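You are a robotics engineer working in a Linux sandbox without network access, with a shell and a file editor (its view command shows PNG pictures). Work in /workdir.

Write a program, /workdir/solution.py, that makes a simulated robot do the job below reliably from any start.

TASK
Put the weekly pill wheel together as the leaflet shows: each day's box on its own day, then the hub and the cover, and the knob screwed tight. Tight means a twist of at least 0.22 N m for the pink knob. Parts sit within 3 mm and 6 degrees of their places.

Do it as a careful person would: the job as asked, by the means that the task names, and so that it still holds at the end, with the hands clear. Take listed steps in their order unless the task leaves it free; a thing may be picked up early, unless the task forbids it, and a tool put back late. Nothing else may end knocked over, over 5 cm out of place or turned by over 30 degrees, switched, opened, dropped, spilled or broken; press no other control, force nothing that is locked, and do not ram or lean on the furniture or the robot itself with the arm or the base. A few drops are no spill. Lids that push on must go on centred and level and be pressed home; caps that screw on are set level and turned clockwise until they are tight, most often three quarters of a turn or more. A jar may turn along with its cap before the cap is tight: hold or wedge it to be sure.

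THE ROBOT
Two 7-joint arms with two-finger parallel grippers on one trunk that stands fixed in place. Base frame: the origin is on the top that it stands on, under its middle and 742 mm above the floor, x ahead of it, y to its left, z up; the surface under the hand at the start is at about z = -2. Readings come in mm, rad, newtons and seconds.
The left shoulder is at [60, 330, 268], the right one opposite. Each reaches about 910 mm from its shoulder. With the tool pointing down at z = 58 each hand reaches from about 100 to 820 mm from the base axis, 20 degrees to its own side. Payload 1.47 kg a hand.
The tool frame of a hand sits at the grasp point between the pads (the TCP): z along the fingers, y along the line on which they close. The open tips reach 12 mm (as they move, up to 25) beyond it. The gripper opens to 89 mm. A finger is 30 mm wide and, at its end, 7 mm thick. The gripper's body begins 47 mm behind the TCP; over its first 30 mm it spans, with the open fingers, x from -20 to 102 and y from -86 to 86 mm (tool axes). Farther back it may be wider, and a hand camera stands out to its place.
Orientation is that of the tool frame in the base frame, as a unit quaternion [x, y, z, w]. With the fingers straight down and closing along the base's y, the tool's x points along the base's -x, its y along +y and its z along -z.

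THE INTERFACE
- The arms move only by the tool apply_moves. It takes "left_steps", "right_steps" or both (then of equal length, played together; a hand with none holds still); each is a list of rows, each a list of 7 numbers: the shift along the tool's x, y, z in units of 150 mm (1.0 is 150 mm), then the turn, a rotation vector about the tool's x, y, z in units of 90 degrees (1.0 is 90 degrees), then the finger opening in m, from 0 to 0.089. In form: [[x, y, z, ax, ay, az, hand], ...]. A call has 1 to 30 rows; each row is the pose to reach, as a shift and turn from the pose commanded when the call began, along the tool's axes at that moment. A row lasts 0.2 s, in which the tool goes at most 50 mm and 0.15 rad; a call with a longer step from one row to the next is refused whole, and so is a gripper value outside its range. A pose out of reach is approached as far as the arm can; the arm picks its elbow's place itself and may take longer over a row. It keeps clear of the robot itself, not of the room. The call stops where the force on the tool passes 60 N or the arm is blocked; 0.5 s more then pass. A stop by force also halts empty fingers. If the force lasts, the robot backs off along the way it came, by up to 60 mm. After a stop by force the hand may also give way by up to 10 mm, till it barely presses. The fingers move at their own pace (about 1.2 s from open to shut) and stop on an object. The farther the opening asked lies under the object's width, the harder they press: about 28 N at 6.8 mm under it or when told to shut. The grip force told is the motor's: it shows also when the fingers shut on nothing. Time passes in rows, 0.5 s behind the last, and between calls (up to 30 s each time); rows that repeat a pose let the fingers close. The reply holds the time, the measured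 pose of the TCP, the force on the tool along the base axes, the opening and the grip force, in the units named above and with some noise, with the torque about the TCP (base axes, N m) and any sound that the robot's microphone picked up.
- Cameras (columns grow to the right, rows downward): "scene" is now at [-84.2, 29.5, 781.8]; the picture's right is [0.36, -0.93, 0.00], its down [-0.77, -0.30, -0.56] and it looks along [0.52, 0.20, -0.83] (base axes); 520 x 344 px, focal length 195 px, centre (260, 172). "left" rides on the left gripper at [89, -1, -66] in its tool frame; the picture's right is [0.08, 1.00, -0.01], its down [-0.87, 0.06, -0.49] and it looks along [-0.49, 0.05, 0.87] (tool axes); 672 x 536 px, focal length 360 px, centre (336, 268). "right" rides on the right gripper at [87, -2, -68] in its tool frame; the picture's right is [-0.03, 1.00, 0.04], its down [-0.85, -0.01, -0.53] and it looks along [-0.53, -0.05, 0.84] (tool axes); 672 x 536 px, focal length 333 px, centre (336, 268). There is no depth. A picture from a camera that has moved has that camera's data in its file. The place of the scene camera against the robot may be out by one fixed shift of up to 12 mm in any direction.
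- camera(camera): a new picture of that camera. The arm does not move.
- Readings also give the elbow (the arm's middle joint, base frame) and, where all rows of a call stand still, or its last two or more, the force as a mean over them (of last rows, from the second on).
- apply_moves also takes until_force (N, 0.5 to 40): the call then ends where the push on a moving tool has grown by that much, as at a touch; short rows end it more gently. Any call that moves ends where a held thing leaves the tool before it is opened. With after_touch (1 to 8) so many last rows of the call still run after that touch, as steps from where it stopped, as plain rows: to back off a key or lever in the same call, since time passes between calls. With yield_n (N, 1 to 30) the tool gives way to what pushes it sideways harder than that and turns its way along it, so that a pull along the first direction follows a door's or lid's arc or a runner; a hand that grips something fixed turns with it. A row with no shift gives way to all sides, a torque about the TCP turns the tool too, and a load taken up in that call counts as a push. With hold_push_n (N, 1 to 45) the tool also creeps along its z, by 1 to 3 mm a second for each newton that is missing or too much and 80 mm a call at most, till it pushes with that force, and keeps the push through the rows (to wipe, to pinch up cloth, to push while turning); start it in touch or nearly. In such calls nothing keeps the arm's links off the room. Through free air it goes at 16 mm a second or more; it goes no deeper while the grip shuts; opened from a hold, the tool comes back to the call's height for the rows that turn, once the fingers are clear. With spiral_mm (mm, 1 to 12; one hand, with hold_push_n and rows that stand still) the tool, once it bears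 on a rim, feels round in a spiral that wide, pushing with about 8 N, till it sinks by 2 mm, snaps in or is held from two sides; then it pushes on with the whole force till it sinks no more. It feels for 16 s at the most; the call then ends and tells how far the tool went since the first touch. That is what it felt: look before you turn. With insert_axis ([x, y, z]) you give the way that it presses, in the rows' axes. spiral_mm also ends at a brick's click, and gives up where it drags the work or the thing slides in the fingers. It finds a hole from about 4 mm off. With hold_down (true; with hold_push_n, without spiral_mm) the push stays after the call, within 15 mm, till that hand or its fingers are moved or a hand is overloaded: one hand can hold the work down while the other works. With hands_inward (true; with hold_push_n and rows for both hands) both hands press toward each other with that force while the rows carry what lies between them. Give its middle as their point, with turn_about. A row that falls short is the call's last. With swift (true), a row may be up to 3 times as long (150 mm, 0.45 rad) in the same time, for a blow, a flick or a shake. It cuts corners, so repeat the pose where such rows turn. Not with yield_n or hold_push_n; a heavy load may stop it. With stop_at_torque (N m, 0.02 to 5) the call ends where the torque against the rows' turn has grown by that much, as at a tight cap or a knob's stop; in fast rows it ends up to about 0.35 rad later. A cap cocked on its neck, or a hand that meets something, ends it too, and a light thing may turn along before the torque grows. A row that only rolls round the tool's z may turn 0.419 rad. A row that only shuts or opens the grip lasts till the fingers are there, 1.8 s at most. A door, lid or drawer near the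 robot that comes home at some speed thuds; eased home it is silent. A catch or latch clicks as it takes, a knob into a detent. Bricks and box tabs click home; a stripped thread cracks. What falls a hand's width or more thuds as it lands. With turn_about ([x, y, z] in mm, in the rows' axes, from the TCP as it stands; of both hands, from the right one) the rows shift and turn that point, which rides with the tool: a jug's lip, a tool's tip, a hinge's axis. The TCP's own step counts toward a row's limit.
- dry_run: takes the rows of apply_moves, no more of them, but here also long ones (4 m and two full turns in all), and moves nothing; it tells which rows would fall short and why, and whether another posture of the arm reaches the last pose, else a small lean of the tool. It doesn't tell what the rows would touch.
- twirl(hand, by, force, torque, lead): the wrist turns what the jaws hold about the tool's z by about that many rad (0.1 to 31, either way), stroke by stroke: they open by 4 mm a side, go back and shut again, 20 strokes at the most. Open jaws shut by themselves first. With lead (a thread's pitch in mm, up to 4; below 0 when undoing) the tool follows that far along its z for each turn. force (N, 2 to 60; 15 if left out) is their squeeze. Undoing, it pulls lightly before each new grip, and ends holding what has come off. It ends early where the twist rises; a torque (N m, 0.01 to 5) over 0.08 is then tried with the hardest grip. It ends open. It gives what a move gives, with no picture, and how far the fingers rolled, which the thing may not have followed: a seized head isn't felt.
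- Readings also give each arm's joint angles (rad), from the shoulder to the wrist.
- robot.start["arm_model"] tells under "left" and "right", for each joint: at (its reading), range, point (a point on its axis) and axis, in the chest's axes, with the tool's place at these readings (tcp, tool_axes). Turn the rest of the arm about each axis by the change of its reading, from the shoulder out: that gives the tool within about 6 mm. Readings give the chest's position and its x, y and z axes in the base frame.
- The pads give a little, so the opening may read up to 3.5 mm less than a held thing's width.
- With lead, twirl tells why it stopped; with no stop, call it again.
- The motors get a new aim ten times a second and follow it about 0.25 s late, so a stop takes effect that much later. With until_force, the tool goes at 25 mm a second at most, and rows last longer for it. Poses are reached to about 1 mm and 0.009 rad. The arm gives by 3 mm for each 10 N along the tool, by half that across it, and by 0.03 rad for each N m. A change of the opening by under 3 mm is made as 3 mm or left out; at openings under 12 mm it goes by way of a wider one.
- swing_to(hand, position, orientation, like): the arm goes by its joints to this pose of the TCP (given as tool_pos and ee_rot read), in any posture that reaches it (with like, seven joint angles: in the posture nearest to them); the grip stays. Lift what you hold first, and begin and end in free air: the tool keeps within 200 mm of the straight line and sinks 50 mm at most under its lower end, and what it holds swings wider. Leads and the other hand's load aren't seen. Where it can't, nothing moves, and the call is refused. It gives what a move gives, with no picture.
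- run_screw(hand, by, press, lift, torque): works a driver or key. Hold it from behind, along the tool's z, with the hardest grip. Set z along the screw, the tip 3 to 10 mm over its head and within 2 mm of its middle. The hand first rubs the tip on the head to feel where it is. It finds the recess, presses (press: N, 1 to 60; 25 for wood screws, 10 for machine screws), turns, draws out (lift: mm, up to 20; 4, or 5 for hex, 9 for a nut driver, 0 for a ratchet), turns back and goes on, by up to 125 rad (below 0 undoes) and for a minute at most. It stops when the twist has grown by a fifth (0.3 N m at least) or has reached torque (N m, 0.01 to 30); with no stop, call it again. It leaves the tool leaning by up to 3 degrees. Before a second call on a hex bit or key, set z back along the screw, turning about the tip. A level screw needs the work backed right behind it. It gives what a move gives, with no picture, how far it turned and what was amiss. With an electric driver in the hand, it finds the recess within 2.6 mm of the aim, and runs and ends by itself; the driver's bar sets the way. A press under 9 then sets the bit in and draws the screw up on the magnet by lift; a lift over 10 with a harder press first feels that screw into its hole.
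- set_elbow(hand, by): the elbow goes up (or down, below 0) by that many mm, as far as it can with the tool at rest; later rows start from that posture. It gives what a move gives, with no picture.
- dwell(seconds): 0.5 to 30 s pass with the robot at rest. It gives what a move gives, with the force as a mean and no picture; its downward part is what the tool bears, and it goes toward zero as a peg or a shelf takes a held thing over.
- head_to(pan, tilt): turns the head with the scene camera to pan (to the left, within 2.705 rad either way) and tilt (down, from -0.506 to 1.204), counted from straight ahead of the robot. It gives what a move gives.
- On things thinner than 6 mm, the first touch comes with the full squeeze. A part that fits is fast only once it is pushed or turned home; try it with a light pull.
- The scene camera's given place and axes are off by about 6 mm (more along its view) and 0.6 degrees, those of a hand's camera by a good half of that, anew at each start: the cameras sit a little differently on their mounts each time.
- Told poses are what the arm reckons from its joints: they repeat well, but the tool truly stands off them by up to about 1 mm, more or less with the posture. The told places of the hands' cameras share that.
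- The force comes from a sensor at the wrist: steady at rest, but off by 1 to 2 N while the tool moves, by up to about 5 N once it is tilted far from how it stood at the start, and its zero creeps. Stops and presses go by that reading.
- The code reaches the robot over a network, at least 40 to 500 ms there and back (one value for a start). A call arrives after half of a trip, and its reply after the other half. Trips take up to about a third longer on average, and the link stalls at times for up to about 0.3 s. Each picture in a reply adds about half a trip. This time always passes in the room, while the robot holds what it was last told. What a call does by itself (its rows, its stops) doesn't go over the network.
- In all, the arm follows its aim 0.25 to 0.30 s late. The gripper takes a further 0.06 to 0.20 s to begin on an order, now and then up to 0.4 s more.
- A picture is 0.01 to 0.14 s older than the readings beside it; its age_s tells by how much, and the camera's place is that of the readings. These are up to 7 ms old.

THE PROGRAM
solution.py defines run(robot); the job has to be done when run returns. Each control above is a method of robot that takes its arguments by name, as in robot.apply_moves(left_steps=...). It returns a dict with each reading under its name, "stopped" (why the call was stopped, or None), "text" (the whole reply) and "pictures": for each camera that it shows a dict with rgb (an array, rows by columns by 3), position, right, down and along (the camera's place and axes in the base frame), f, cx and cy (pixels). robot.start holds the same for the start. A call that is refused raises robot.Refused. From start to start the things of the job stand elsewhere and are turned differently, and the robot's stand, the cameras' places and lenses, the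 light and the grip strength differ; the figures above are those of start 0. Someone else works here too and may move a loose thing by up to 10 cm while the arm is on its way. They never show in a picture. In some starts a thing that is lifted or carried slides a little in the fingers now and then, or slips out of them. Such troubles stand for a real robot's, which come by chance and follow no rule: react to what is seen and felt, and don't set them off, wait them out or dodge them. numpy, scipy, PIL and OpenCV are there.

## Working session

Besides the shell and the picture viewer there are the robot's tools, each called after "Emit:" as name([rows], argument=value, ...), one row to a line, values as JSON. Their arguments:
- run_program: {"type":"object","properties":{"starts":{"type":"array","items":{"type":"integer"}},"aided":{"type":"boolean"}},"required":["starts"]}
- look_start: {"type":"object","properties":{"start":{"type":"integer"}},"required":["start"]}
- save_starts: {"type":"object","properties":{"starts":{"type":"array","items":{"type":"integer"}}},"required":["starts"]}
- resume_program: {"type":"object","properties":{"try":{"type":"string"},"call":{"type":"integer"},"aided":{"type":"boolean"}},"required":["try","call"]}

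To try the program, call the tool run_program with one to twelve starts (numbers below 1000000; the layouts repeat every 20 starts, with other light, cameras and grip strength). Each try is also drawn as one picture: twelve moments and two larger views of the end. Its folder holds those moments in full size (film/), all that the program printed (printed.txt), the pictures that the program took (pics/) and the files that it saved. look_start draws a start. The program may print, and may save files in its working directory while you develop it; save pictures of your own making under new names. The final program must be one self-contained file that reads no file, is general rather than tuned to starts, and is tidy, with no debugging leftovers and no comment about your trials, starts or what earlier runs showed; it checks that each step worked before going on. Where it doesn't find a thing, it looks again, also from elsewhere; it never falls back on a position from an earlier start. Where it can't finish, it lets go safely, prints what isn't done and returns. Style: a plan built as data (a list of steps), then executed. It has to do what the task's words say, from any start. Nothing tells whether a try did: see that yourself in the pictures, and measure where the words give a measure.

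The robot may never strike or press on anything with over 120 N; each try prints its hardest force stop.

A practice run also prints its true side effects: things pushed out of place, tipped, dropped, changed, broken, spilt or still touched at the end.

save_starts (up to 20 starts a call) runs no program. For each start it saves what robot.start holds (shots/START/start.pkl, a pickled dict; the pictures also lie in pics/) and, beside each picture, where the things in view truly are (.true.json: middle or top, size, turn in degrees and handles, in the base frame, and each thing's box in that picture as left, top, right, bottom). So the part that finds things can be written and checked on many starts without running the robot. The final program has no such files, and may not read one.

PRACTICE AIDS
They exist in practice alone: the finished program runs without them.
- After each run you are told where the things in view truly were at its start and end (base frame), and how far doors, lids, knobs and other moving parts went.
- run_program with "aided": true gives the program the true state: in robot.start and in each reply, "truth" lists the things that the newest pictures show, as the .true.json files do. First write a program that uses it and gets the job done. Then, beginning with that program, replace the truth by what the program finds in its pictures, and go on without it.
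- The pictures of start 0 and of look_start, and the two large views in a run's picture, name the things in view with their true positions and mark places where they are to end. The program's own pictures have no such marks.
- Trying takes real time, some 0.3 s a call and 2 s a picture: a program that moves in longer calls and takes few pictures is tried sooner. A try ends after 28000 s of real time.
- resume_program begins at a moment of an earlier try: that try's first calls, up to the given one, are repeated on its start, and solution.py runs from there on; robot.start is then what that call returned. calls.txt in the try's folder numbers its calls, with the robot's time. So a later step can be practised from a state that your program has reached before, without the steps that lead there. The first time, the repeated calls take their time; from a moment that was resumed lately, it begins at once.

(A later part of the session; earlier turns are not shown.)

```bash
cd /workdir && cat src/a_geometry.py src/b_shapes.py
```

```text
"""Put the weekly pill wheel together: seven day boxes, hub, cover, and the knob screwed tight.

Lengths are in mm, angles in rad, poses are 4 x 4 matrices in the base frame. Things are found
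by fitting their outlines to the edges and colours in the pictures.
"""
from collections import namedtuple
from functools import cached_property
from itertools import product

import cv2
import numpy as np
from numpy.linalg import inv, norm
from scipy.spatial.transform import Rotation

UP = np.array([0.0, 0.0, 1.0])


# ---------------------------------------------------------------------------------- poses

def shift(x=0.0, y=0.0, z=0.0):
    pose = np.eye(4)
    pose[:3, 3] = x, y, z
    return pose


def turn(x=0.0, y=0.0, z=0.0):
    pose = np.eye(4)
    pose[:3, :3] = cv2.Rodrigues(np.array([x, y, z], float))[0]
    return pose


def grow(factor):
    return np.diag([factor, factor, factor, 1.0])


def nudge(six):
    return shift(*six[:3]) @ turn(*six[3:6])


def rotvec(pose):
    return Rotation.from_matrix(pose[:3, :3]).as_rotvec()


def wrap(angle):
    return (angle + np.pi) % (2 * np.pi) - np.pi


def bearing(vector):
    return np.arctan2(vector[1], vector[0])


def unit(vectors):
    return vectors / np.maximum(norm(vectors, axis=-1, keepdims=True), 1e-9)


def tilt(pose):
    return np.arccos(np.clip(pose[2, 2], -1, 1))


def lean_and_heading(pose):
    """Split a turn into a lean of its z axis (rotation vector) and a heading about that axis."""
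    lean = unit(np.cross(UP, pose[:3, 2])) * tilt(pose)
    return lean, bearing((turn(*-lean) @ pose)[:3, 0])


def apart(a, b):
    return norm(a[:3, 3] - b[:3, 3])


DOWN = turn(x=np.pi)


def hand_pose(x, y, z, heading):
    """Fingers straight down, the hand's camera standing out toward heading."""
    return shift(x, y, z) @ turn(z=heading) @ DOWN


def tip_reach(gap):
    """How far the finger tips stand beyond the TCP; they swing on 55 mm links."""
    return np.sqrt(55.0 ** 2 - (gap / 2 - 9.0) ** 2) - 30.0


# ---------------------------------------------------------------------------------- shapes

class Shape:
    """What a camera can see of a thing.

    samples: for each a point, the direction of its edge and, on a round flank, the normal.
    kinds: for each sample "top" (an edge that shows from all sides), "edge", or a spot's colour.
    solids: convex bodies, each given by its bounding planes.
    """

    def __init__(self, samples=(), kinds="edge", solids=()):
        self.samples = np.reshape(samples, (-1, 3, 4))
        self.kinds, self.solids = np.broadcast_to(kinds, len(self.samples)), list(solids)

    def __add__(self, other):
        return Shape(np.r_[self.samples, other.samples], np.r_[self.kinds, other.kinds], self.solids + other.solids)

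    def at(self, pose):
        back = inv(pose)
        return Shape(self.samples @ pose.T, self.kinds, [planes @ back for planes in self.solids])

    @property
    def edges(self):
        return self.samples[np.isin(self.kinds, ("top", "edge"))]

    @property
    def spots(self):
        return {kind: self.samples[self.kinds == kind] for kind in np.setdiff1d(self.kinds, ("top", "edge"))}

    def distance(self, points):
        """About how far each point lies outside the solids."""
        return np.min([np.full(len(points), 999.0)] + [(points @ planes.T).max(1) for planes in self.solids], axis=0)


def outline(corners, z, kind="edge", spacing=2.5):
    """Edge samples round a level polygon."""
    samples = []
    for a, b in zip(corners, np.roll(corners, -1, axis=0)):
        count = max(1, round(norm(b - a) / spacing))
        samples += [[[*(a + (b - a) * (i + 0.5) / count), z, 1], [*unit(b - a), 0, 0], [0] * 4] for i in range(count)]
    return Shape(samples, kind)


def uprights(corners, low, high, flank=False):
    """Upright edges at a polygon's corners; those of a round flank show only against the background."""
    return Shape([[[*corner, z, 1], [0, 0, 1, 0], [*unit(corner) * flank, 0, 0]]
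                  for corner in corners for z in np.arange(low + 2, high - 1, 3.0)])


def painted(colour, places, z):
    return Shape([[[x, y, z, 1], [0] * 4, [0] * 4] for x, y in places], colour)


def solid(corners, low, high):
    normals = unit(np.roll(corners, -1, axis=0) - corners) @ [[0, -1], [1, 0]]
    sides = np.c_[normals, np.zeros(len(corners)), -(normals * corners).sum(1)]
    return Shape(solids=[np.r_[sides, [[0, 0, 1, -high], [0, 0, -1, low]]]])


def circle(radius, count=36):
    angles = np.arange(count) * 2 * np.pi / count
    return np.c_[np.cos(angles), np.sin(angles)] * radius / np.cos(np.pi / count)


def oblong(x0, x1, y0, y1):
    return np.array([[x0, y0], [x1, y0], [x1, y1], [x0, y1]], float)


def drum(radius, low, high):
    return uprights(circle(radius), low, high, flank=True) + solid(circle(radius, 18), low, high)


# The wheel at its nominal size; its true size is measured. The days run clockwise from Monday, along x.
DAYS = ("red", "orange", "yellow", "green", "teal", "blue", "purple")
SECTOR = 2 * np.pi / len(DAYS)
WHEEL_RADIUS, FLOOR, LIDS, COVER_PLATE, POST_TOP, BOX_MIDDLE = 78.0, 5.0, 32.0, 36.5, 60.0, 50.55
BESIDE_LETTERS = [(35, 0), (39, 8), (39, -8), (44, 0), (45, 13), (45, -13), (66, 13), (66, -13)]


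def wedge(inner, outer, inset):
    """A day's outline: flat inside, round outside, its sides set in from the rays between the days."""
    half_width = inner * np.tan(SECTOR / 2) - inset / np.cos(SECTOR / 2)
    angles = np.linspace(-1, 1, 9) * (SECTOR / 2 - np.arcsin(inset / outer))
    return np.r_[[[inner, -half_width]], outer * np.c_[np.cos(angles), np.sin(angles)], [[inner, half_width]]]


def day_turn(colour):
    return turn(z=-SECTOR * DAYS.index(colour))


def label_shape(colour):
    """A day's coloured label on the dish's floor."""
    return (outline(wedge(31, 71.6, 4.1), 5.1, "top") + painted(colour, BESIDE_LETTERS, 5.1)).at(day_turn(colour))


def dish_shape():
    shape = outline(circle(77.7, 96), 15.1) + outline(circle(24.2, 60), 13) + outline(circle(3.1, 12), POST_TOP)
    shape += drum(4, FLOOR, POST_TOP - 1.5) + solid(circle(77, 21), -40, FLOOR - 1)
    for day in range(7):
        shape += solid(oblong(24.3, 26.3, -12, 12), 0, 13).at(turn(z=day * SECTOR))
        shape += solid(oblong(26, 75, -1, 1), 0, 13).at(turn(z=(day + 0.5) * SECTOR))
    for third in range(21):
        shape += solid(oblong(74.3, 77.3, -11.7, 11.7), 0, 14.5).at(turn(z=third * SECTOR / 3))
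    return shape


def box_shape(colour):
    corners = wedge(27.6, 73.5, 1.9)
    shape = outline(corners, 27, "top") + outline(corners, 1) + uprights(corners[[0, 1, -2, -1]], 2, 24)
    return (shape + solid(corners, 0, 27) + painted(colour, BESIDE_LETTERS, 27)).at(shift(-BOX_MIDDLE))


def hub_shape():
    return outline(circle(13), 28, "top") + outline(circle(6, 18), 28, "top") + outline(circle(13), 0) + drum(13, 0, 28)


def cover_shape():
    boss = outline(circle(19), 22, "top") + outline(circle(4.5, 18), 22, "top") + solid(circle(19, 18), 10, 22)
    return boss + outline(circle(77.8, 48), 6, "top", spacing=10) + outline(circle(75.2, 48), 6, spacing=10)


def knob_shape():
    top = outline(circle(12.9), 21) + outline(circle(16), 18, "top") + painted("pink", circle(9, 8), 21)
    return top + outline(circle(16), 0.3) + drum(16, 0, 18) + solid(circle(13, 18), 0, 21)


def leaflet_shape():
    """The leaflet's face, leaning away from the middle of its foot."""
    face = oblong(0, 282, -210, 210)
    margins = painted("white", product((8, 274), range(-200, 201, 50)), 0)
    return (outline(face, 0, "top", spacing=10) + margins + solid(face, -300, 0)).at(turn(y=np.radians(-70)))


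def finger_shape(gap):
    tip, pad = tip_reach(gap), gap / 2
    finger = solid(oblong(-15, 15, pad, pad + 14), tip - 42, tip) + solid(oblong(-18, 18, pad + 4, 86), -50, tip - 20)
    return finger + finger.at(turn(z=np.pi))
```

```bash
cd /workdir && cat src/c_vision.py src/d_arms.py
```

```text
# ---------------------------------------------------------------------------------- seeing

HUES = {"red": (338, 372), "orange": (12, 39), "yellow": (39, 72), "green": (85, 150), "teal": (150, 193),
        "blue": (193, 240), "purple": (245, 310), "pink": (310, 360)}


class View:
    """A picture. correction is where its camera was found to sit, from where it is said to."""

    def __init__(self, picture, correction=np.eye(4), fingers=Shape()):
        axes = Rotation.from_matrix(np.transpose([picture["right"], picture["down"], picture["along"]]))
        self.pose = shift(*picture["position"]) @ turn(*axes.as_rotvec()) @ correction
        self.focal, self.centre = picture["f"], np.array([picture["cx"], picture["cy"]]) - 0.5
        self.image = cv2.GaussianBlur(np.float32(picture["rgb"]), (0, 0), 0.7)
        self.size, self.fingers = np.array(self.image.shape[1::-1]), fingers
        self.slopes = [cv2.Sobel(self.image, -1, 1, 0) / 8, cv2.Sobel(self.image, -1, 0, 1) / 8]

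    @cached_property
    def grain(self):
        """Near a clear edge the cosine and sine of twice its normal's angle, elsewhere about zero."""
        u, v = self.slopes
        parts = np.dstack([part.sum(2) for part in (u * u - v * v, 2 * u * v, u * u + v * v)])
        parts = cv2.GaussianBlur(parts, (0, 0), 1.0)
        return parts[..., :2] / (parts[..., 2:] + 50)

    @cached_property
    def colours(self):
        """For each colour how surely a pixel has it. The hues of wood count fully only where they are rich."""
        hue, saturation, value = cv2.split(cv2.cvtColor(self.image, cv2.COLOR_RGB2HSV))
        sure = np.clip(saturation * value / 30 - 0.5, 0, 1)
        sure *= np.where((hue > 5) & (hue < 72), np.clip(saturation / 0.75, 0, 1), 1)
        masks = {name: sure * ((hue - low) % 360 < high - low) for name, (low, high) in HUES.items()}
        return {**masks, "white": np.float32((saturation < 0.3) & (value > 130))}

    def pixels(self, points):
        local = points @ inv(self.pose).T
        return local[..., :2] / np.maximum(local[..., 2:3], 1) * self.focal + self.centre

    def shows(self, pixels, margin=3):
        return ((pixels > margin) & (pixels < self.size - 1 - margin)).all(-1)

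    def look_up(self, table, pixels):
        column, row = np.moveaxis(np.clip(pixels + 0.5, 0, self.size - 1).astype(int), -1, 0)
        return table[row, column] * self.shows(pixels, 0)

    def trace(self, points, directions):
        """Where edge samples fall in the picture, and their normals there."""
        pixels = self.pixels(points)
        return pixels, unit(self.pixels(points + directions) - pixels) @ [[0, -1], [1, 0]]

    def unhidden(self, samples, solids):
        points, flanks = samples[:, 0], samples[:, 2]
        rays = unit(self.pose[:, 3] - points)
        clear = self.shows(self.pixels(points)) & (abs((rays * flanks).sum(1)) <= 0.09 * norm(rays[:, :2], axis=1))
        for planes in solids + self.fingers.solids:
            rate = rays @ planes.T
            cut = (0.6 - points @ planes.T) / np.where(rate == 0, 1e-9, rate)
            enter, leave = np.where(rate < 0, cut, -np.inf).max(1), np.where(rate >= 0, cut, np.inf).min(1)
            clear &= (enter > leave) | (leave < 3) | ((enter < 0) & flanks.any(1) & (leave < 12))
        return clear

    def nearest_edges(self, pixels, normals, reach):
        """For each sample the way along its normal to the likeliest edge, and how clear that is (0 to 1)."""
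        ways = np.arange(-reach - 0.5, reach + 0.6, 0.5)
        lines = np.float32(pixels[:, None] + normals[:, None] * ways[:, None])
        strength = norm(sum(cv2.remap(slope, lines, None, cv2.INTER_CUBIC) * share[:, None, None]
                            for slope, share in zip(self.slopes, normals.T)), axis=2)
        before, here, after = strength[:, :-2], strength[:, 1:-1], strength[:, 2:]
        clarity = (here > before) * (here >= after) * here ** 2 / (here ** 2 + 25)
        peaks = ways[1:-1] + 0.25 * (after - before) / np.maximum(2 * here - before - after, 1e-6) * (clarity > 0)
        best = np.arange(len(pixels)), (clarity * here ** 0.3 * np.exp(-(peaks / reach) ** 2)).argmax(1)
        return peaks[best], clarity[best]


class Fit:
    """A shape's pose, drawn from a guess to the edges in some views.

    leeway says how far the guess may be out: three shifts and three turns in its own axes and,
    if given, a figure for the size and six more for the camera's pose. change holds what was found for them.
    score (0 to 1) says how many of the unhidden samples lie on an edge or have their colour.
    """

    def __init__(self, views, shape, guess, leeway, hiders=Shape(), reaches=(4, 2.5, 1.5)):
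        leeway = np.r_[leeway, np.zeros(13 - len(leeway))]
        self.shape, self.hiders, self.guess = shape, hiders, guess
        self.change, self.score, amounts = np.zeros(13), 0.0, np.zeros(13)
        for reach in reaches:
            slopes, misses, clarity = map(np.concatenate, zip(*(self.measure(view, reach) for view in views)))
            if len(misses) < 30:
                return
            slopes = slopes * leeway
            wanted = misses + slopes @ amounts
            for spread in np.geomspace(reach, 0.8, 8):
                weighted = slopes.T * clarity / (1 + (misses / spread) ** 2) ** 2
                amounts = np.linalg.solve(weighted @ slopes + np.eye(13), weighted @ wanted)
                misses = wanted - slopes @ amounts
            self.change = amounts * leeway
        self.score = np.mean(clarity * np.exp(-misses ** 2)) * self.colour_match(views[0])

    @property
    def pose(self):
        return self.guess @ nudge(self.change)

    def placed(self, view, change):
        return view.pose @ inv(view.pose @ nudge(change[7:])) @ self.guess @ nudge(change) @ grow(1 + change[6])

    def measure(self, view, reach):
        """How the samples move with each unknown, how far they miss their edges, and how clear these are."""
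        here = self.shape.at(self.placed(view, self.change))
        clear = view.unhidden(here.edges, here.solids + self.hiders.solids)
        if not clear.any():
            return np.zeros((0, 13)), np.zeros(0), np.zeros(0)
        pixels, normals = view.trace(here.edges[clear, 0], here.edges[clear, 1])
        points = self.shape.edges[clear, 0]
        moved = [view.pixels(points @ self.placed(view, self.change + step).T) for step in 1e-4 * np.eye(13)]
        return ((moved - pixels) * normals).sum(2).T / 1e-4, *view.nearest_edges(pixels, normals, reach)

    def colour_match(self, view):
        here, matches = self.shape.at(self.placed(view, self.change)), [1.0]
        for colour, spots in here.spots.items():
            spots = spots[view.unhidden(spots, here.solids + self.hiders.solids)]
            matches += list(view.look_up(view.colours[colour], view.pixels(spots[:, 0])))
        return np.mean(matches)


def likeliest(view, shape, around, reach, swing, step, count):
    """The best few on a grid of poses, shifted by up to reach in a pose's xy plane and turned by up to swing."""
    def steps(most, size):
        return np.arange(-round(most / size), round(most / size) + 1) * size

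    edges, spots = shape.samples[shape.kinds == "top"], shape.spots
    edges = edges[::1 + len(edges) // 150]
    blur = 0.35 * step * view.focal / apart(view.pose, around)
    grain = cv2.GaussianBlur(view.grain, (0, 0), blur) @ [1, 1j]
    places = around @ np.array([shift(x, y) for x, y in product(steps(reach, step), repeat=2)])
    places = places[view.shows(view.pixels(places[:, :, 3]), -40)]
    kept, scores = [], []
    for angle in steps(swing, step / norm(edges[:, 0, :2], axis=1).mean()):
        poses = (places @ turn(z=angle)).swapaxes(1, 2)
        score = np.mean([view.look_up(view.colours[colour], view.pixels(spot[:, 0] @ poses)).mean(1)
                         for colour, spot in spots.items()] or [np.ones(len(poses))], axis=0)
        likely = score >= 0.7 * score.max(initial=0)
        poses, score = poses[likely], score[likely]
        pixels, normals = view.trace(edges[:, 0] @ poses, edges[:, 1] @ poses)
        score *= (view.look_up(grain, pixels) * (normals @ [1, -1j]) ** 2).real.mean(1)
        best = np.argsort(-score)[:200]
        kept.append(poses[best].swapaxes(1, 2))
        scores.append(score[best])
    poses, chosen = np.concatenate(kept)[np.argsort(-np.concatenate(scores))], []
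    while len(poses) and len(chosen) < count:
        chosen.append(poses[0])
        poses = poses[norm((poses - poses[0]) @ edges[::8, 0].T, axis=1).max(1) > 4 * step]
    return chosen


def seek(view, shape, around, reach, swing, step, leeway, hiders=Shape(), count=2):
    """Fits of a shape near a pose, the best first: a rough search, a fine one, then drawn to the edges."""
    fine = min(step / 2, 2.5 * apart(view.pose, around) / view.focal)
    guesses = [around]
    for rough in likeliest(view, shape, around, reach, swing, step, count):
        guesses += likeliest(view, shape, rough, step, min(swing, 0.12), fine, 1)
    return sorted((Fit([view], shape, guess, leeway, hiders) for guess in guesses), key=lambda fit: -fit.score)


# ---------------------------------------------------------------------------------- moving

SHOULDERS = {"left": np.array([60.0, 330.0]), "right": np.array([60.0, -330.0])}
ROBOT_BODY = sum((solid(circle(70), -20, 330).at(shift(*place)) for place in SHOULDERS.values()),
                 solid(circle(55), -20, 900))
HAND_BALLS = np.array([[97, 0, -72, 1], [0, 58, -60, 1], [0, -58, -60, 1], [0, 0, -130, 1], [0, 0, -275, 1]])
HAND_RADII = np.array([32, 30, 30, 55, 65])
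NEAREST_WRIST, MOST_ROLL, WIDE_OPEN, TRAVEL_HEIGHT = 200.0, 2.85, 89.0, 135.0


class Trouble(Exception):
    """A step did not work out."""


class Link:
    """The robot and its latest readings."""

    def __init__(self, robot):
        self.robot, self.readings = robot, dict(robot.start)

    def call(self, name, **arguments):
        try:
            reply = getattr(self.robot, name)(**arguments)
        except self.robot.Refused as refusal:
            raise Trouble(f"{name} was refused: {refusal}") from refusal
        self.readings.update(reply)
        return reply


class Arm:
    def __init__(self, link, side):
        self.link, self.side, self.shoulder = link, side, SHOULDERS[side]
        self.sign = np.sign(self.shoulder[1])
        self.asked_gap = WIDE_OPEN
        self.camera_correction = np.eye(4)
        self.table_height = 0.0

    def read(self, name):
        return np.array(self.link.readings[f"{self.side}_{name}"])

    @property
    def pose(self):
        return shift(*self.read("tool_pos")) @ turn(*Rotation.from_quat(self.read("ee_rot")).as_rotvec())

    @property
    def gap(self):
        return float(self.read("finger_gap"))

    @property
    def is_holding(self):
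        return self.gap > self.asked_gap + 3

    def outward(self, pose):
        return bearing(pose[:2, 3] - self.shoulder)

    def roll(self, pose):
        """The wrist's turn at a pose, counted from where the camera stands away from the shoulder."""
        return wrap(lean_and_heading(pose @ DOWN)[1] - self.outward(pose))

    def over(self, place, height, roll=0.0):
        return hand_pose(*(place[:3, 3] + height * UP), self.outward(place) + roll)

    def room(self, pose, obstacles):
        """The least margin of a pose, in mm, against obstacles and the arm's own limits."""
        balls = HAND_BALLS @ pose.T
        return min(*(obstacles.distance(balls) - HAND_RADII), norm(balls[-1, :2] - self.shoulder) - NEAREST_WRIST,
                   60 * (MOST_ROLL - abs(self.roll(pose))))

    def look(self):
        picture = self.link.call("camera", camera=self.side)["pictures"][self.side]
        return View(picture, self.camera_correction, finger_shape(self.gap).at(self.pose))

    def play(self, steps, **options):
        """Run steps that are given in the tool's axes; False if the call was stopped."""
        rows = [np.r_[step[:3, 3] / 150, rotvec(step) / (np.pi / 2), self.asked_gap / 1000].tolist() for step in steps]
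        return not self.link.call("apply_moves", **{f"{self.side}_steps": rows}, **options)["stopped"]

    def move(self, goal, step=30.0, **options):
        """Go round the shoulder to a pose, without passing the wrist's stop; True if it was reached."""
        a, b = (np.r_[norm(pose[:2, 3] - self.shoulder), pose[2, 3], self.outward(pose), self.roll(pose),
                      lean_and_heading(pose @ DOWN)[0]] for pose in (self.pose, goal))
        way = b - a
        length, angle = norm([*way[:2], way[2] * max(a[0], b[0])]), abs(way[2] + way[3]) + norm(way[4:])
        path = [shift(*self.shoulder + radius * np.array([np.cos(outward), np.sin(outward)]), z)
                @ turn(*lean) @ turn(z=outward + roll) @ DOWN
                for radius, z, outward, roll, *lean in np.linspace(a, b, int(max(length / step, angle / 0.14)) + 2)]
        path = path[1:] + [goal]
        if not all(self.play(inv(self.pose) @ path[i:i + 21], **options) for i in range(0, len(path), 21)):
            return False
        return apart(goal, self.pose) < 3 and norm(rotvec(inv(goal) @ self.pose)) < 0.04

    def go(self, goal, step=30.0):
        if not self.move(goal, step):
            raise Trouble(f"the {self.side} hand did not get to its place")

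    def rise_to(self, height):
        if self.pose[2, 3] < height - 2:
            self.move(shift(z=height - self.pose[2, 3]) @ self.pose, step=20)

    def feel_to(self, goal, step=2.0):
        """Go gently to a pose; False if something was touched on the way."""
        return self.move(goal, step, until_force=3.5)

    def swing(self, goal):
        """Go by the joints, into the posture with the elbow above the shoulder."""
        like = [-self.sign * self.outward(goal), -0.1, 0, 2.4, 0, 1.0, self.sign * self.roll(goal)]
        self.link.call("swing_to", hand=self.side, position=goal[:3, 3].tolist(), like=np.array(like).tolist(),
                       orientation=Rotation.from_matrix(goal[:3, :3]).as_quat().tolist())
        if apart(goal, self.pose) > 10:
            raise Trouble(f"the {self.side} arm was stopped in a swing")

    def push(self, way):
        """Shift the tool's aim along the base's axes, whether or not something holds the tool back."""
        self.play([shift(*way @ self.pose[:3, :3])] * 3)

    def twist(self, axis, angle, step=0.14, **options):
        """Turn the tool clockwise round the upright through a place; False if that was stopped."""
        for part in np.diff(np.linspace(0, angle, int(angle / 3) + 2)):
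            back = inv(self.pose)
            turns = [turn(*-share * back[:3, 2]) for share in np.linspace(0, part, int(part / step) + 2)[1:]]
            if not self.play(turns + turns[-1:] * 2, turn_about=(back @ axis)[:3, 3].tolist(), **options):
                return False
        return True

    def set_gap(self, gap):
        if abs(gap - self.asked_gap) > 0.5:
            self.asked_gap = float(np.clip(gap, 0, WIDE_OPEN))
            self.play([np.eye(4)])
```

```bash
cd /workdir && cat src/e_parts.py
```

```text
# ---------------------------------------------------------------------------------- the parts

BOX_ORDER = ("green", "yellow", "orange", "red", "purple", "blue", "teal")
SQUEEZE = 9.0

# tool: the tool's pose in the part's frame; direct: the part can be put in its seat with this grip.
Grip = namedtuple("Grip", "tool width lean direct")


class Part:
    """A round part that goes on the post.

    depth is how far the fingers reach down its sides, mouth how high over its seat it meets the post or
    its pocket, and below the height engaged it is surely on or in them.
    pose is where it was last seen lying, in_dish where it sits in the dish once it is seated.
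    """
    swing = 0.0

    def __init__(self, name, scale, shape, seat, radius, height, width, depth, mouth, engaged, most_lean=0.0):
        self.name, self.scale, self.most_lean = name, scale, most_lean
        self.shape, self.seat = shape.at(grow(scale)), grow(scale) @ seat @ grow(1 / scale)
        self.radius, self.height, self.width = radius * scale, height * scale, width * scale
        self.depth, self.mouth, self.engaged = depth * scale, mouth * scale, engaged * scale
        self.pose = self.in_dish = self.arm = None
        self.failed_grips = []

    def pinches(self):
        """Where the fingers can close on the part: a frame with y between the pads, the width, and if it seats so."""
        return [(turn(z=angle), self.width, True) for angle in np.arange(6) * np.pi / 6]

    def grips(self):
        for (frame, width, direct), flip, lean in product(self.pinches(), (0, np.pi), np.arange(-4, 5) * 0.11):
            tips = shift(z=self.height - self.depth) @ frame @ turn(z=flip) @ turn(y=lean)
            yield Grip(tips @ shift(z=tip_reach(width)) @ DOWN, width, lean, direct and abs(lean) <= self.most_lean)

    def misfit(self, in_dish):
        """How far from its seat the part is at a pose in the dish: sideways, upward, and turned."""
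        off = inv(self.seat) @ in_dish
        middle = off @ [0, 0, self.height / 2, 1]
        return norm(middle[:2]), middle[2] - self.height / 2, norm(rotvec(off)) if self.swing else tilt(off)


class Box(Part):
    swing = np.pi

    def __init__(self, colour, scale):
        super().__init__(f"{colour} box", scale, box_shape(colour), day_turn(colour) @ shift(BOX_MIDDLE, 0, FLOOR),
                         radius=35, height=27, width=46, depth=8.5, mouth=10, engaged=4)
        self.colour = colour

    def pinches(self):
        """From inside to outside, away from a lone neighbour; else from a side to the corner across."""
        aside = 0 if self.colour in (BOX_ORDER[0], BOX_ORDER[-1]) else 4.5
        across = [shift(-BOX_MIDDLE * self.scale, 0, -4) @ turn(z=-side * SECTOR / 2)
                  @ shift(47.3 * self.scale, side * 29.1 * self.scale) for side in (1, -1)]
        return [(shift(y=aside) @ turn(z=np.pi / 2), self.width, True)] + [
            (frame, 54.4 * self.scale, False) for frame in across]


def finger_room(tool, gap, others):
    """How far the finger tips keep from other things."""
    corners = product((-15, -7, 0, 7, 15), (-gap / 2 - 7.5, -gap / 2, gap / 2, gap / 2 + 7.5), [tip_reach(gap)], [1])
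    return others.distance(np.array(list(corners)) @ tool.T).min()


def levelled(pose):
    return shift(*pose[:3, 3]) @ turn(z=lean_and_heading(pose)[1])


class Table:
    """What is known about the things on the table, and how pictures bring it up to date."""
    LYING = (5, 5, 5, 0.1, 0.1, 0.1)

    def __init__(self):
        self.leaflet, self.leaflet_pose = Shape(), np.eye(4)
        self.dish = self.first_dish = None
        self.set_scale(1.0)

    def set_scale(self, scale):
        self.scale, self.dish_shape = scale, dish_shape().at(grow(scale))
        self.boxes = [Box(colour, scale) for colour in BOX_ORDER]
        self.hub = Part("hub", scale, hub_shape(), shift(z=FLOOR),
                        radius=13, height=28, width=26, depth=11, mouth=55, engaged=30, most_lean=0.25)
        self.cover = Part("cover", scale, cover_shape(), shift(z=27),
                          radius=WHEEL_RADIUS, height=22, width=38, depth=9.5, mouth=27, engaged=3, most_lean=0.5)
        self.knob = Part("knob", scale, knob_shape(), shift(z=49),
                         radius=16, height=21, width=32, depth=15, mouth=11, engaged=10.2)
        self.parts = self.boxes + [self.hub, self.cover, self.knob]

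    @property
    def obstacles(self):
        return ROBOT_BODY + self.leaflet

    def seated(self, but=None):
        """The seated parts, in the dish's frame."""
        return sum((part.shape.at(part.in_dish) for part in self.parts
                    if part.in_dish is not None and part is not but), Shape())

    def wheel(self, but=None):
        """The dish with its seated parts and the labels that still show, in its own frame."""
        labels = sum((label_shape(box.colour) for box in self.boxes if box.in_dish is None and box is not but), Shape())
        return self.dish_shape + labels.at(grow(self.scale)) + self.seated(but)

    def loose(self, but=None):
        return [part for part in self.parts if part.pose is not None and part.in_dish is None and part is not but]

    def others(self, part):
        return sum((other.shape.at(other.pose) for other in self.loose(part)), self.wheel(part).at(self.dish))

    def spot_leaflet(self, view):
        fit = seek(view, leaflet_shape(), shift(500), 260, 0.4, 7, (15, 15, 4, 0, 0, 0.1), count=5)[0]
        if fit.score > 0.3:
            self.leaflet, self.leaflet_pose = leaflet_shape().at(fit.pose), fit.pose
        return fit.score > 0.3

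    def spot_dish(self, view, height, sizes=(1.0,), but=None):
        """Look for the dish all over a picture. Gives its size against the known one, or None."""
        around, reach = (shift(320, 0, height), 260) if self.dish is None else (shift(*self.dish[:2, 3], height), 160)
        wheel, leeway = self.wheel(but), (5, 5, 1, 0, 0, 0.1, np.ptp(sizes) / 4)
        fits = [(seek(view, wheel.at(grow(size)), rough, 9, 0.15, 3, leeway, count=1)[0], size)
                for rough in likeliest(view, wheel, around, reach, np.pi, 8, 2) for size in sizes]
        for fit, size in sorted(fits, key=lambda pair: -pair[0].score):
            if fit.score > 0.25:
                self.dish = fit.pose
                self.first_dish = self.dish if self.first_dish is None else self.first_dish
                return size * (1 + fit.change[6])
        return None

    def track_dish(self, view, height, hiders=Shape(), but=None):
        """Find the dish close to where it was; False if it isn't there."""
        around = shift(z=height - self.dish[2, 3]) @ self.dish
        fit = seek(view, self.wheel(but), around, 9, 0.12, 3, (3, 3, 0.2, 0, 0, 0.05), hiders, count=1)[0]
        if fit.score > 0.25:
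            self.dish = fit.pose
        return fit.score > 0.25

    def is_label(self, view, part, fit):
        """Whether what was taken for a box is its label in the dish, which has the same colour."""
        if part not in self.boxes:
            return False
        rays = unit(np.array([fit.pose @ shift(z=part.height), self.dish @ part.seat])[:, :, 3] - view.pose[:, 3])
        label = label_shape(part.colour).at(grow(self.scale))
        return (norm(rays[0] - rays[1]) * apart(view.pose, fit.pose) < 15
                and Fit([view], label, self.dish, (1, 1), self.wheel().at(self.dish)).score > fit.score)

    def spot(self, view, part, around, reach, step):
        """Look for a part near a pose, and note where it lies; False if it isn't there."""
        for fit in seek(view, part.shape, around, reach, part.swing, step, self.LYING, self.others(part), count=4):
            if fit.score > 0.5 and fit.pose[2, 3] > self.dish[2, 3] - 6 and not self.is_label(view, part, fit):
                if tilt(fit.pose) < 0.07:
                    fit = Fit([view], part.shape, levelled(fit.pose), (2, 2, 2, 0, 0, 0.05), self.others(part))
                part.pose = fit.pose
                return True
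        return False

    def check_seats(self, view, parts):
        """Measure how these parts sit in the dish, and note which of them are seated."""
        taken = {part: part.seat if part.in_dish is None else part.in_dish for part in parts}
        hiders = sum((part.shape.at(pose) for part, pose in taken.items()), self.seated()).at(self.dish)
        if self.cover.in_dish is None and self.cover not in parts:
            labels = sum((label_shape(box.colour) for box in self.boxes if box not in parts), Shape())
            bare = Fit([view], self.dish_shape + labels.at(grow(self.scale)), self.dish, (1, 1, 0, 0, 0, 0.003), hiders)
            self.dish = bare.pose if bare.score > 0.4 else self.dish
        for part, pose in taken.items():
            fit = seek(view, part.shape, self.dish @ pose, 4, min(part.swing, 0.1), 2, self.LYING, self.others(part))[0]
            aside, above, turned = part.misfit(inv(self.dish) @ fit.pose)
            part.pose, part.in_dish = fit.pose if fit.score > 0.3 else None, None
            if fit.score > 0.3 and aside < 2.6 and above < 2.6 and turned < 0.08:
                flat = shift(*(fit.pose - self.dish @ part.seat)[:2, 3]) @ self.dish @ part.seat
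                leeway = (1, 1, 0, 0, 0, min(part.swing, 0.03))
                part.in_dish = inv(self.dish) @ Fit([view], part.shape, flat, leeway, self.others(part)).pose

    def clear_place(self, view, part):
        """The nearest bare place where the part's arm can come straight down on it."""
        x, y = np.mgrid[100:600:2.0, -600:600:2.0]
        points = np.c_[x.ravel(), y.ravel(), np.full(x.size, self.dish[2, 3] + 4), np.ones(x.size)]
        bare = view.look_up((norm(view.grain, axis=2) < 0.7) & (view.colours["blue"] < 0.7), view.pixels(points))
        for radius, pose in [(other.radius, other.pose) for other in self.loose()] + [(WHEEL_RADIUS + 25, self.dish)]:
            bare &= norm(points - pose[:, 3], axis=1) > radius
        room = 2 * cv2.distanceTransform(np.uint8(bare).reshape(x.shape), cv2.DIST_L2, 5).ravel() - part.radius
        handy = (norm(points[:, :2] - part.arm.shoulder, axis=1) > NEAREST_WRIST + 30) & (points[:, 0] > 170)
        handy &= self.obstacles.distance(points) > 100
        merit = np.where(handy & (room > 6), np.minimum(room, 20) - 0.04 * norm(points - part.pose[:, 3], axis=1), -999)
        if merit.max() == -999:
            raise Trouble(f"no bare place for the {part.name}")
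        return shift(*points[merit.argmax(), :3])
```

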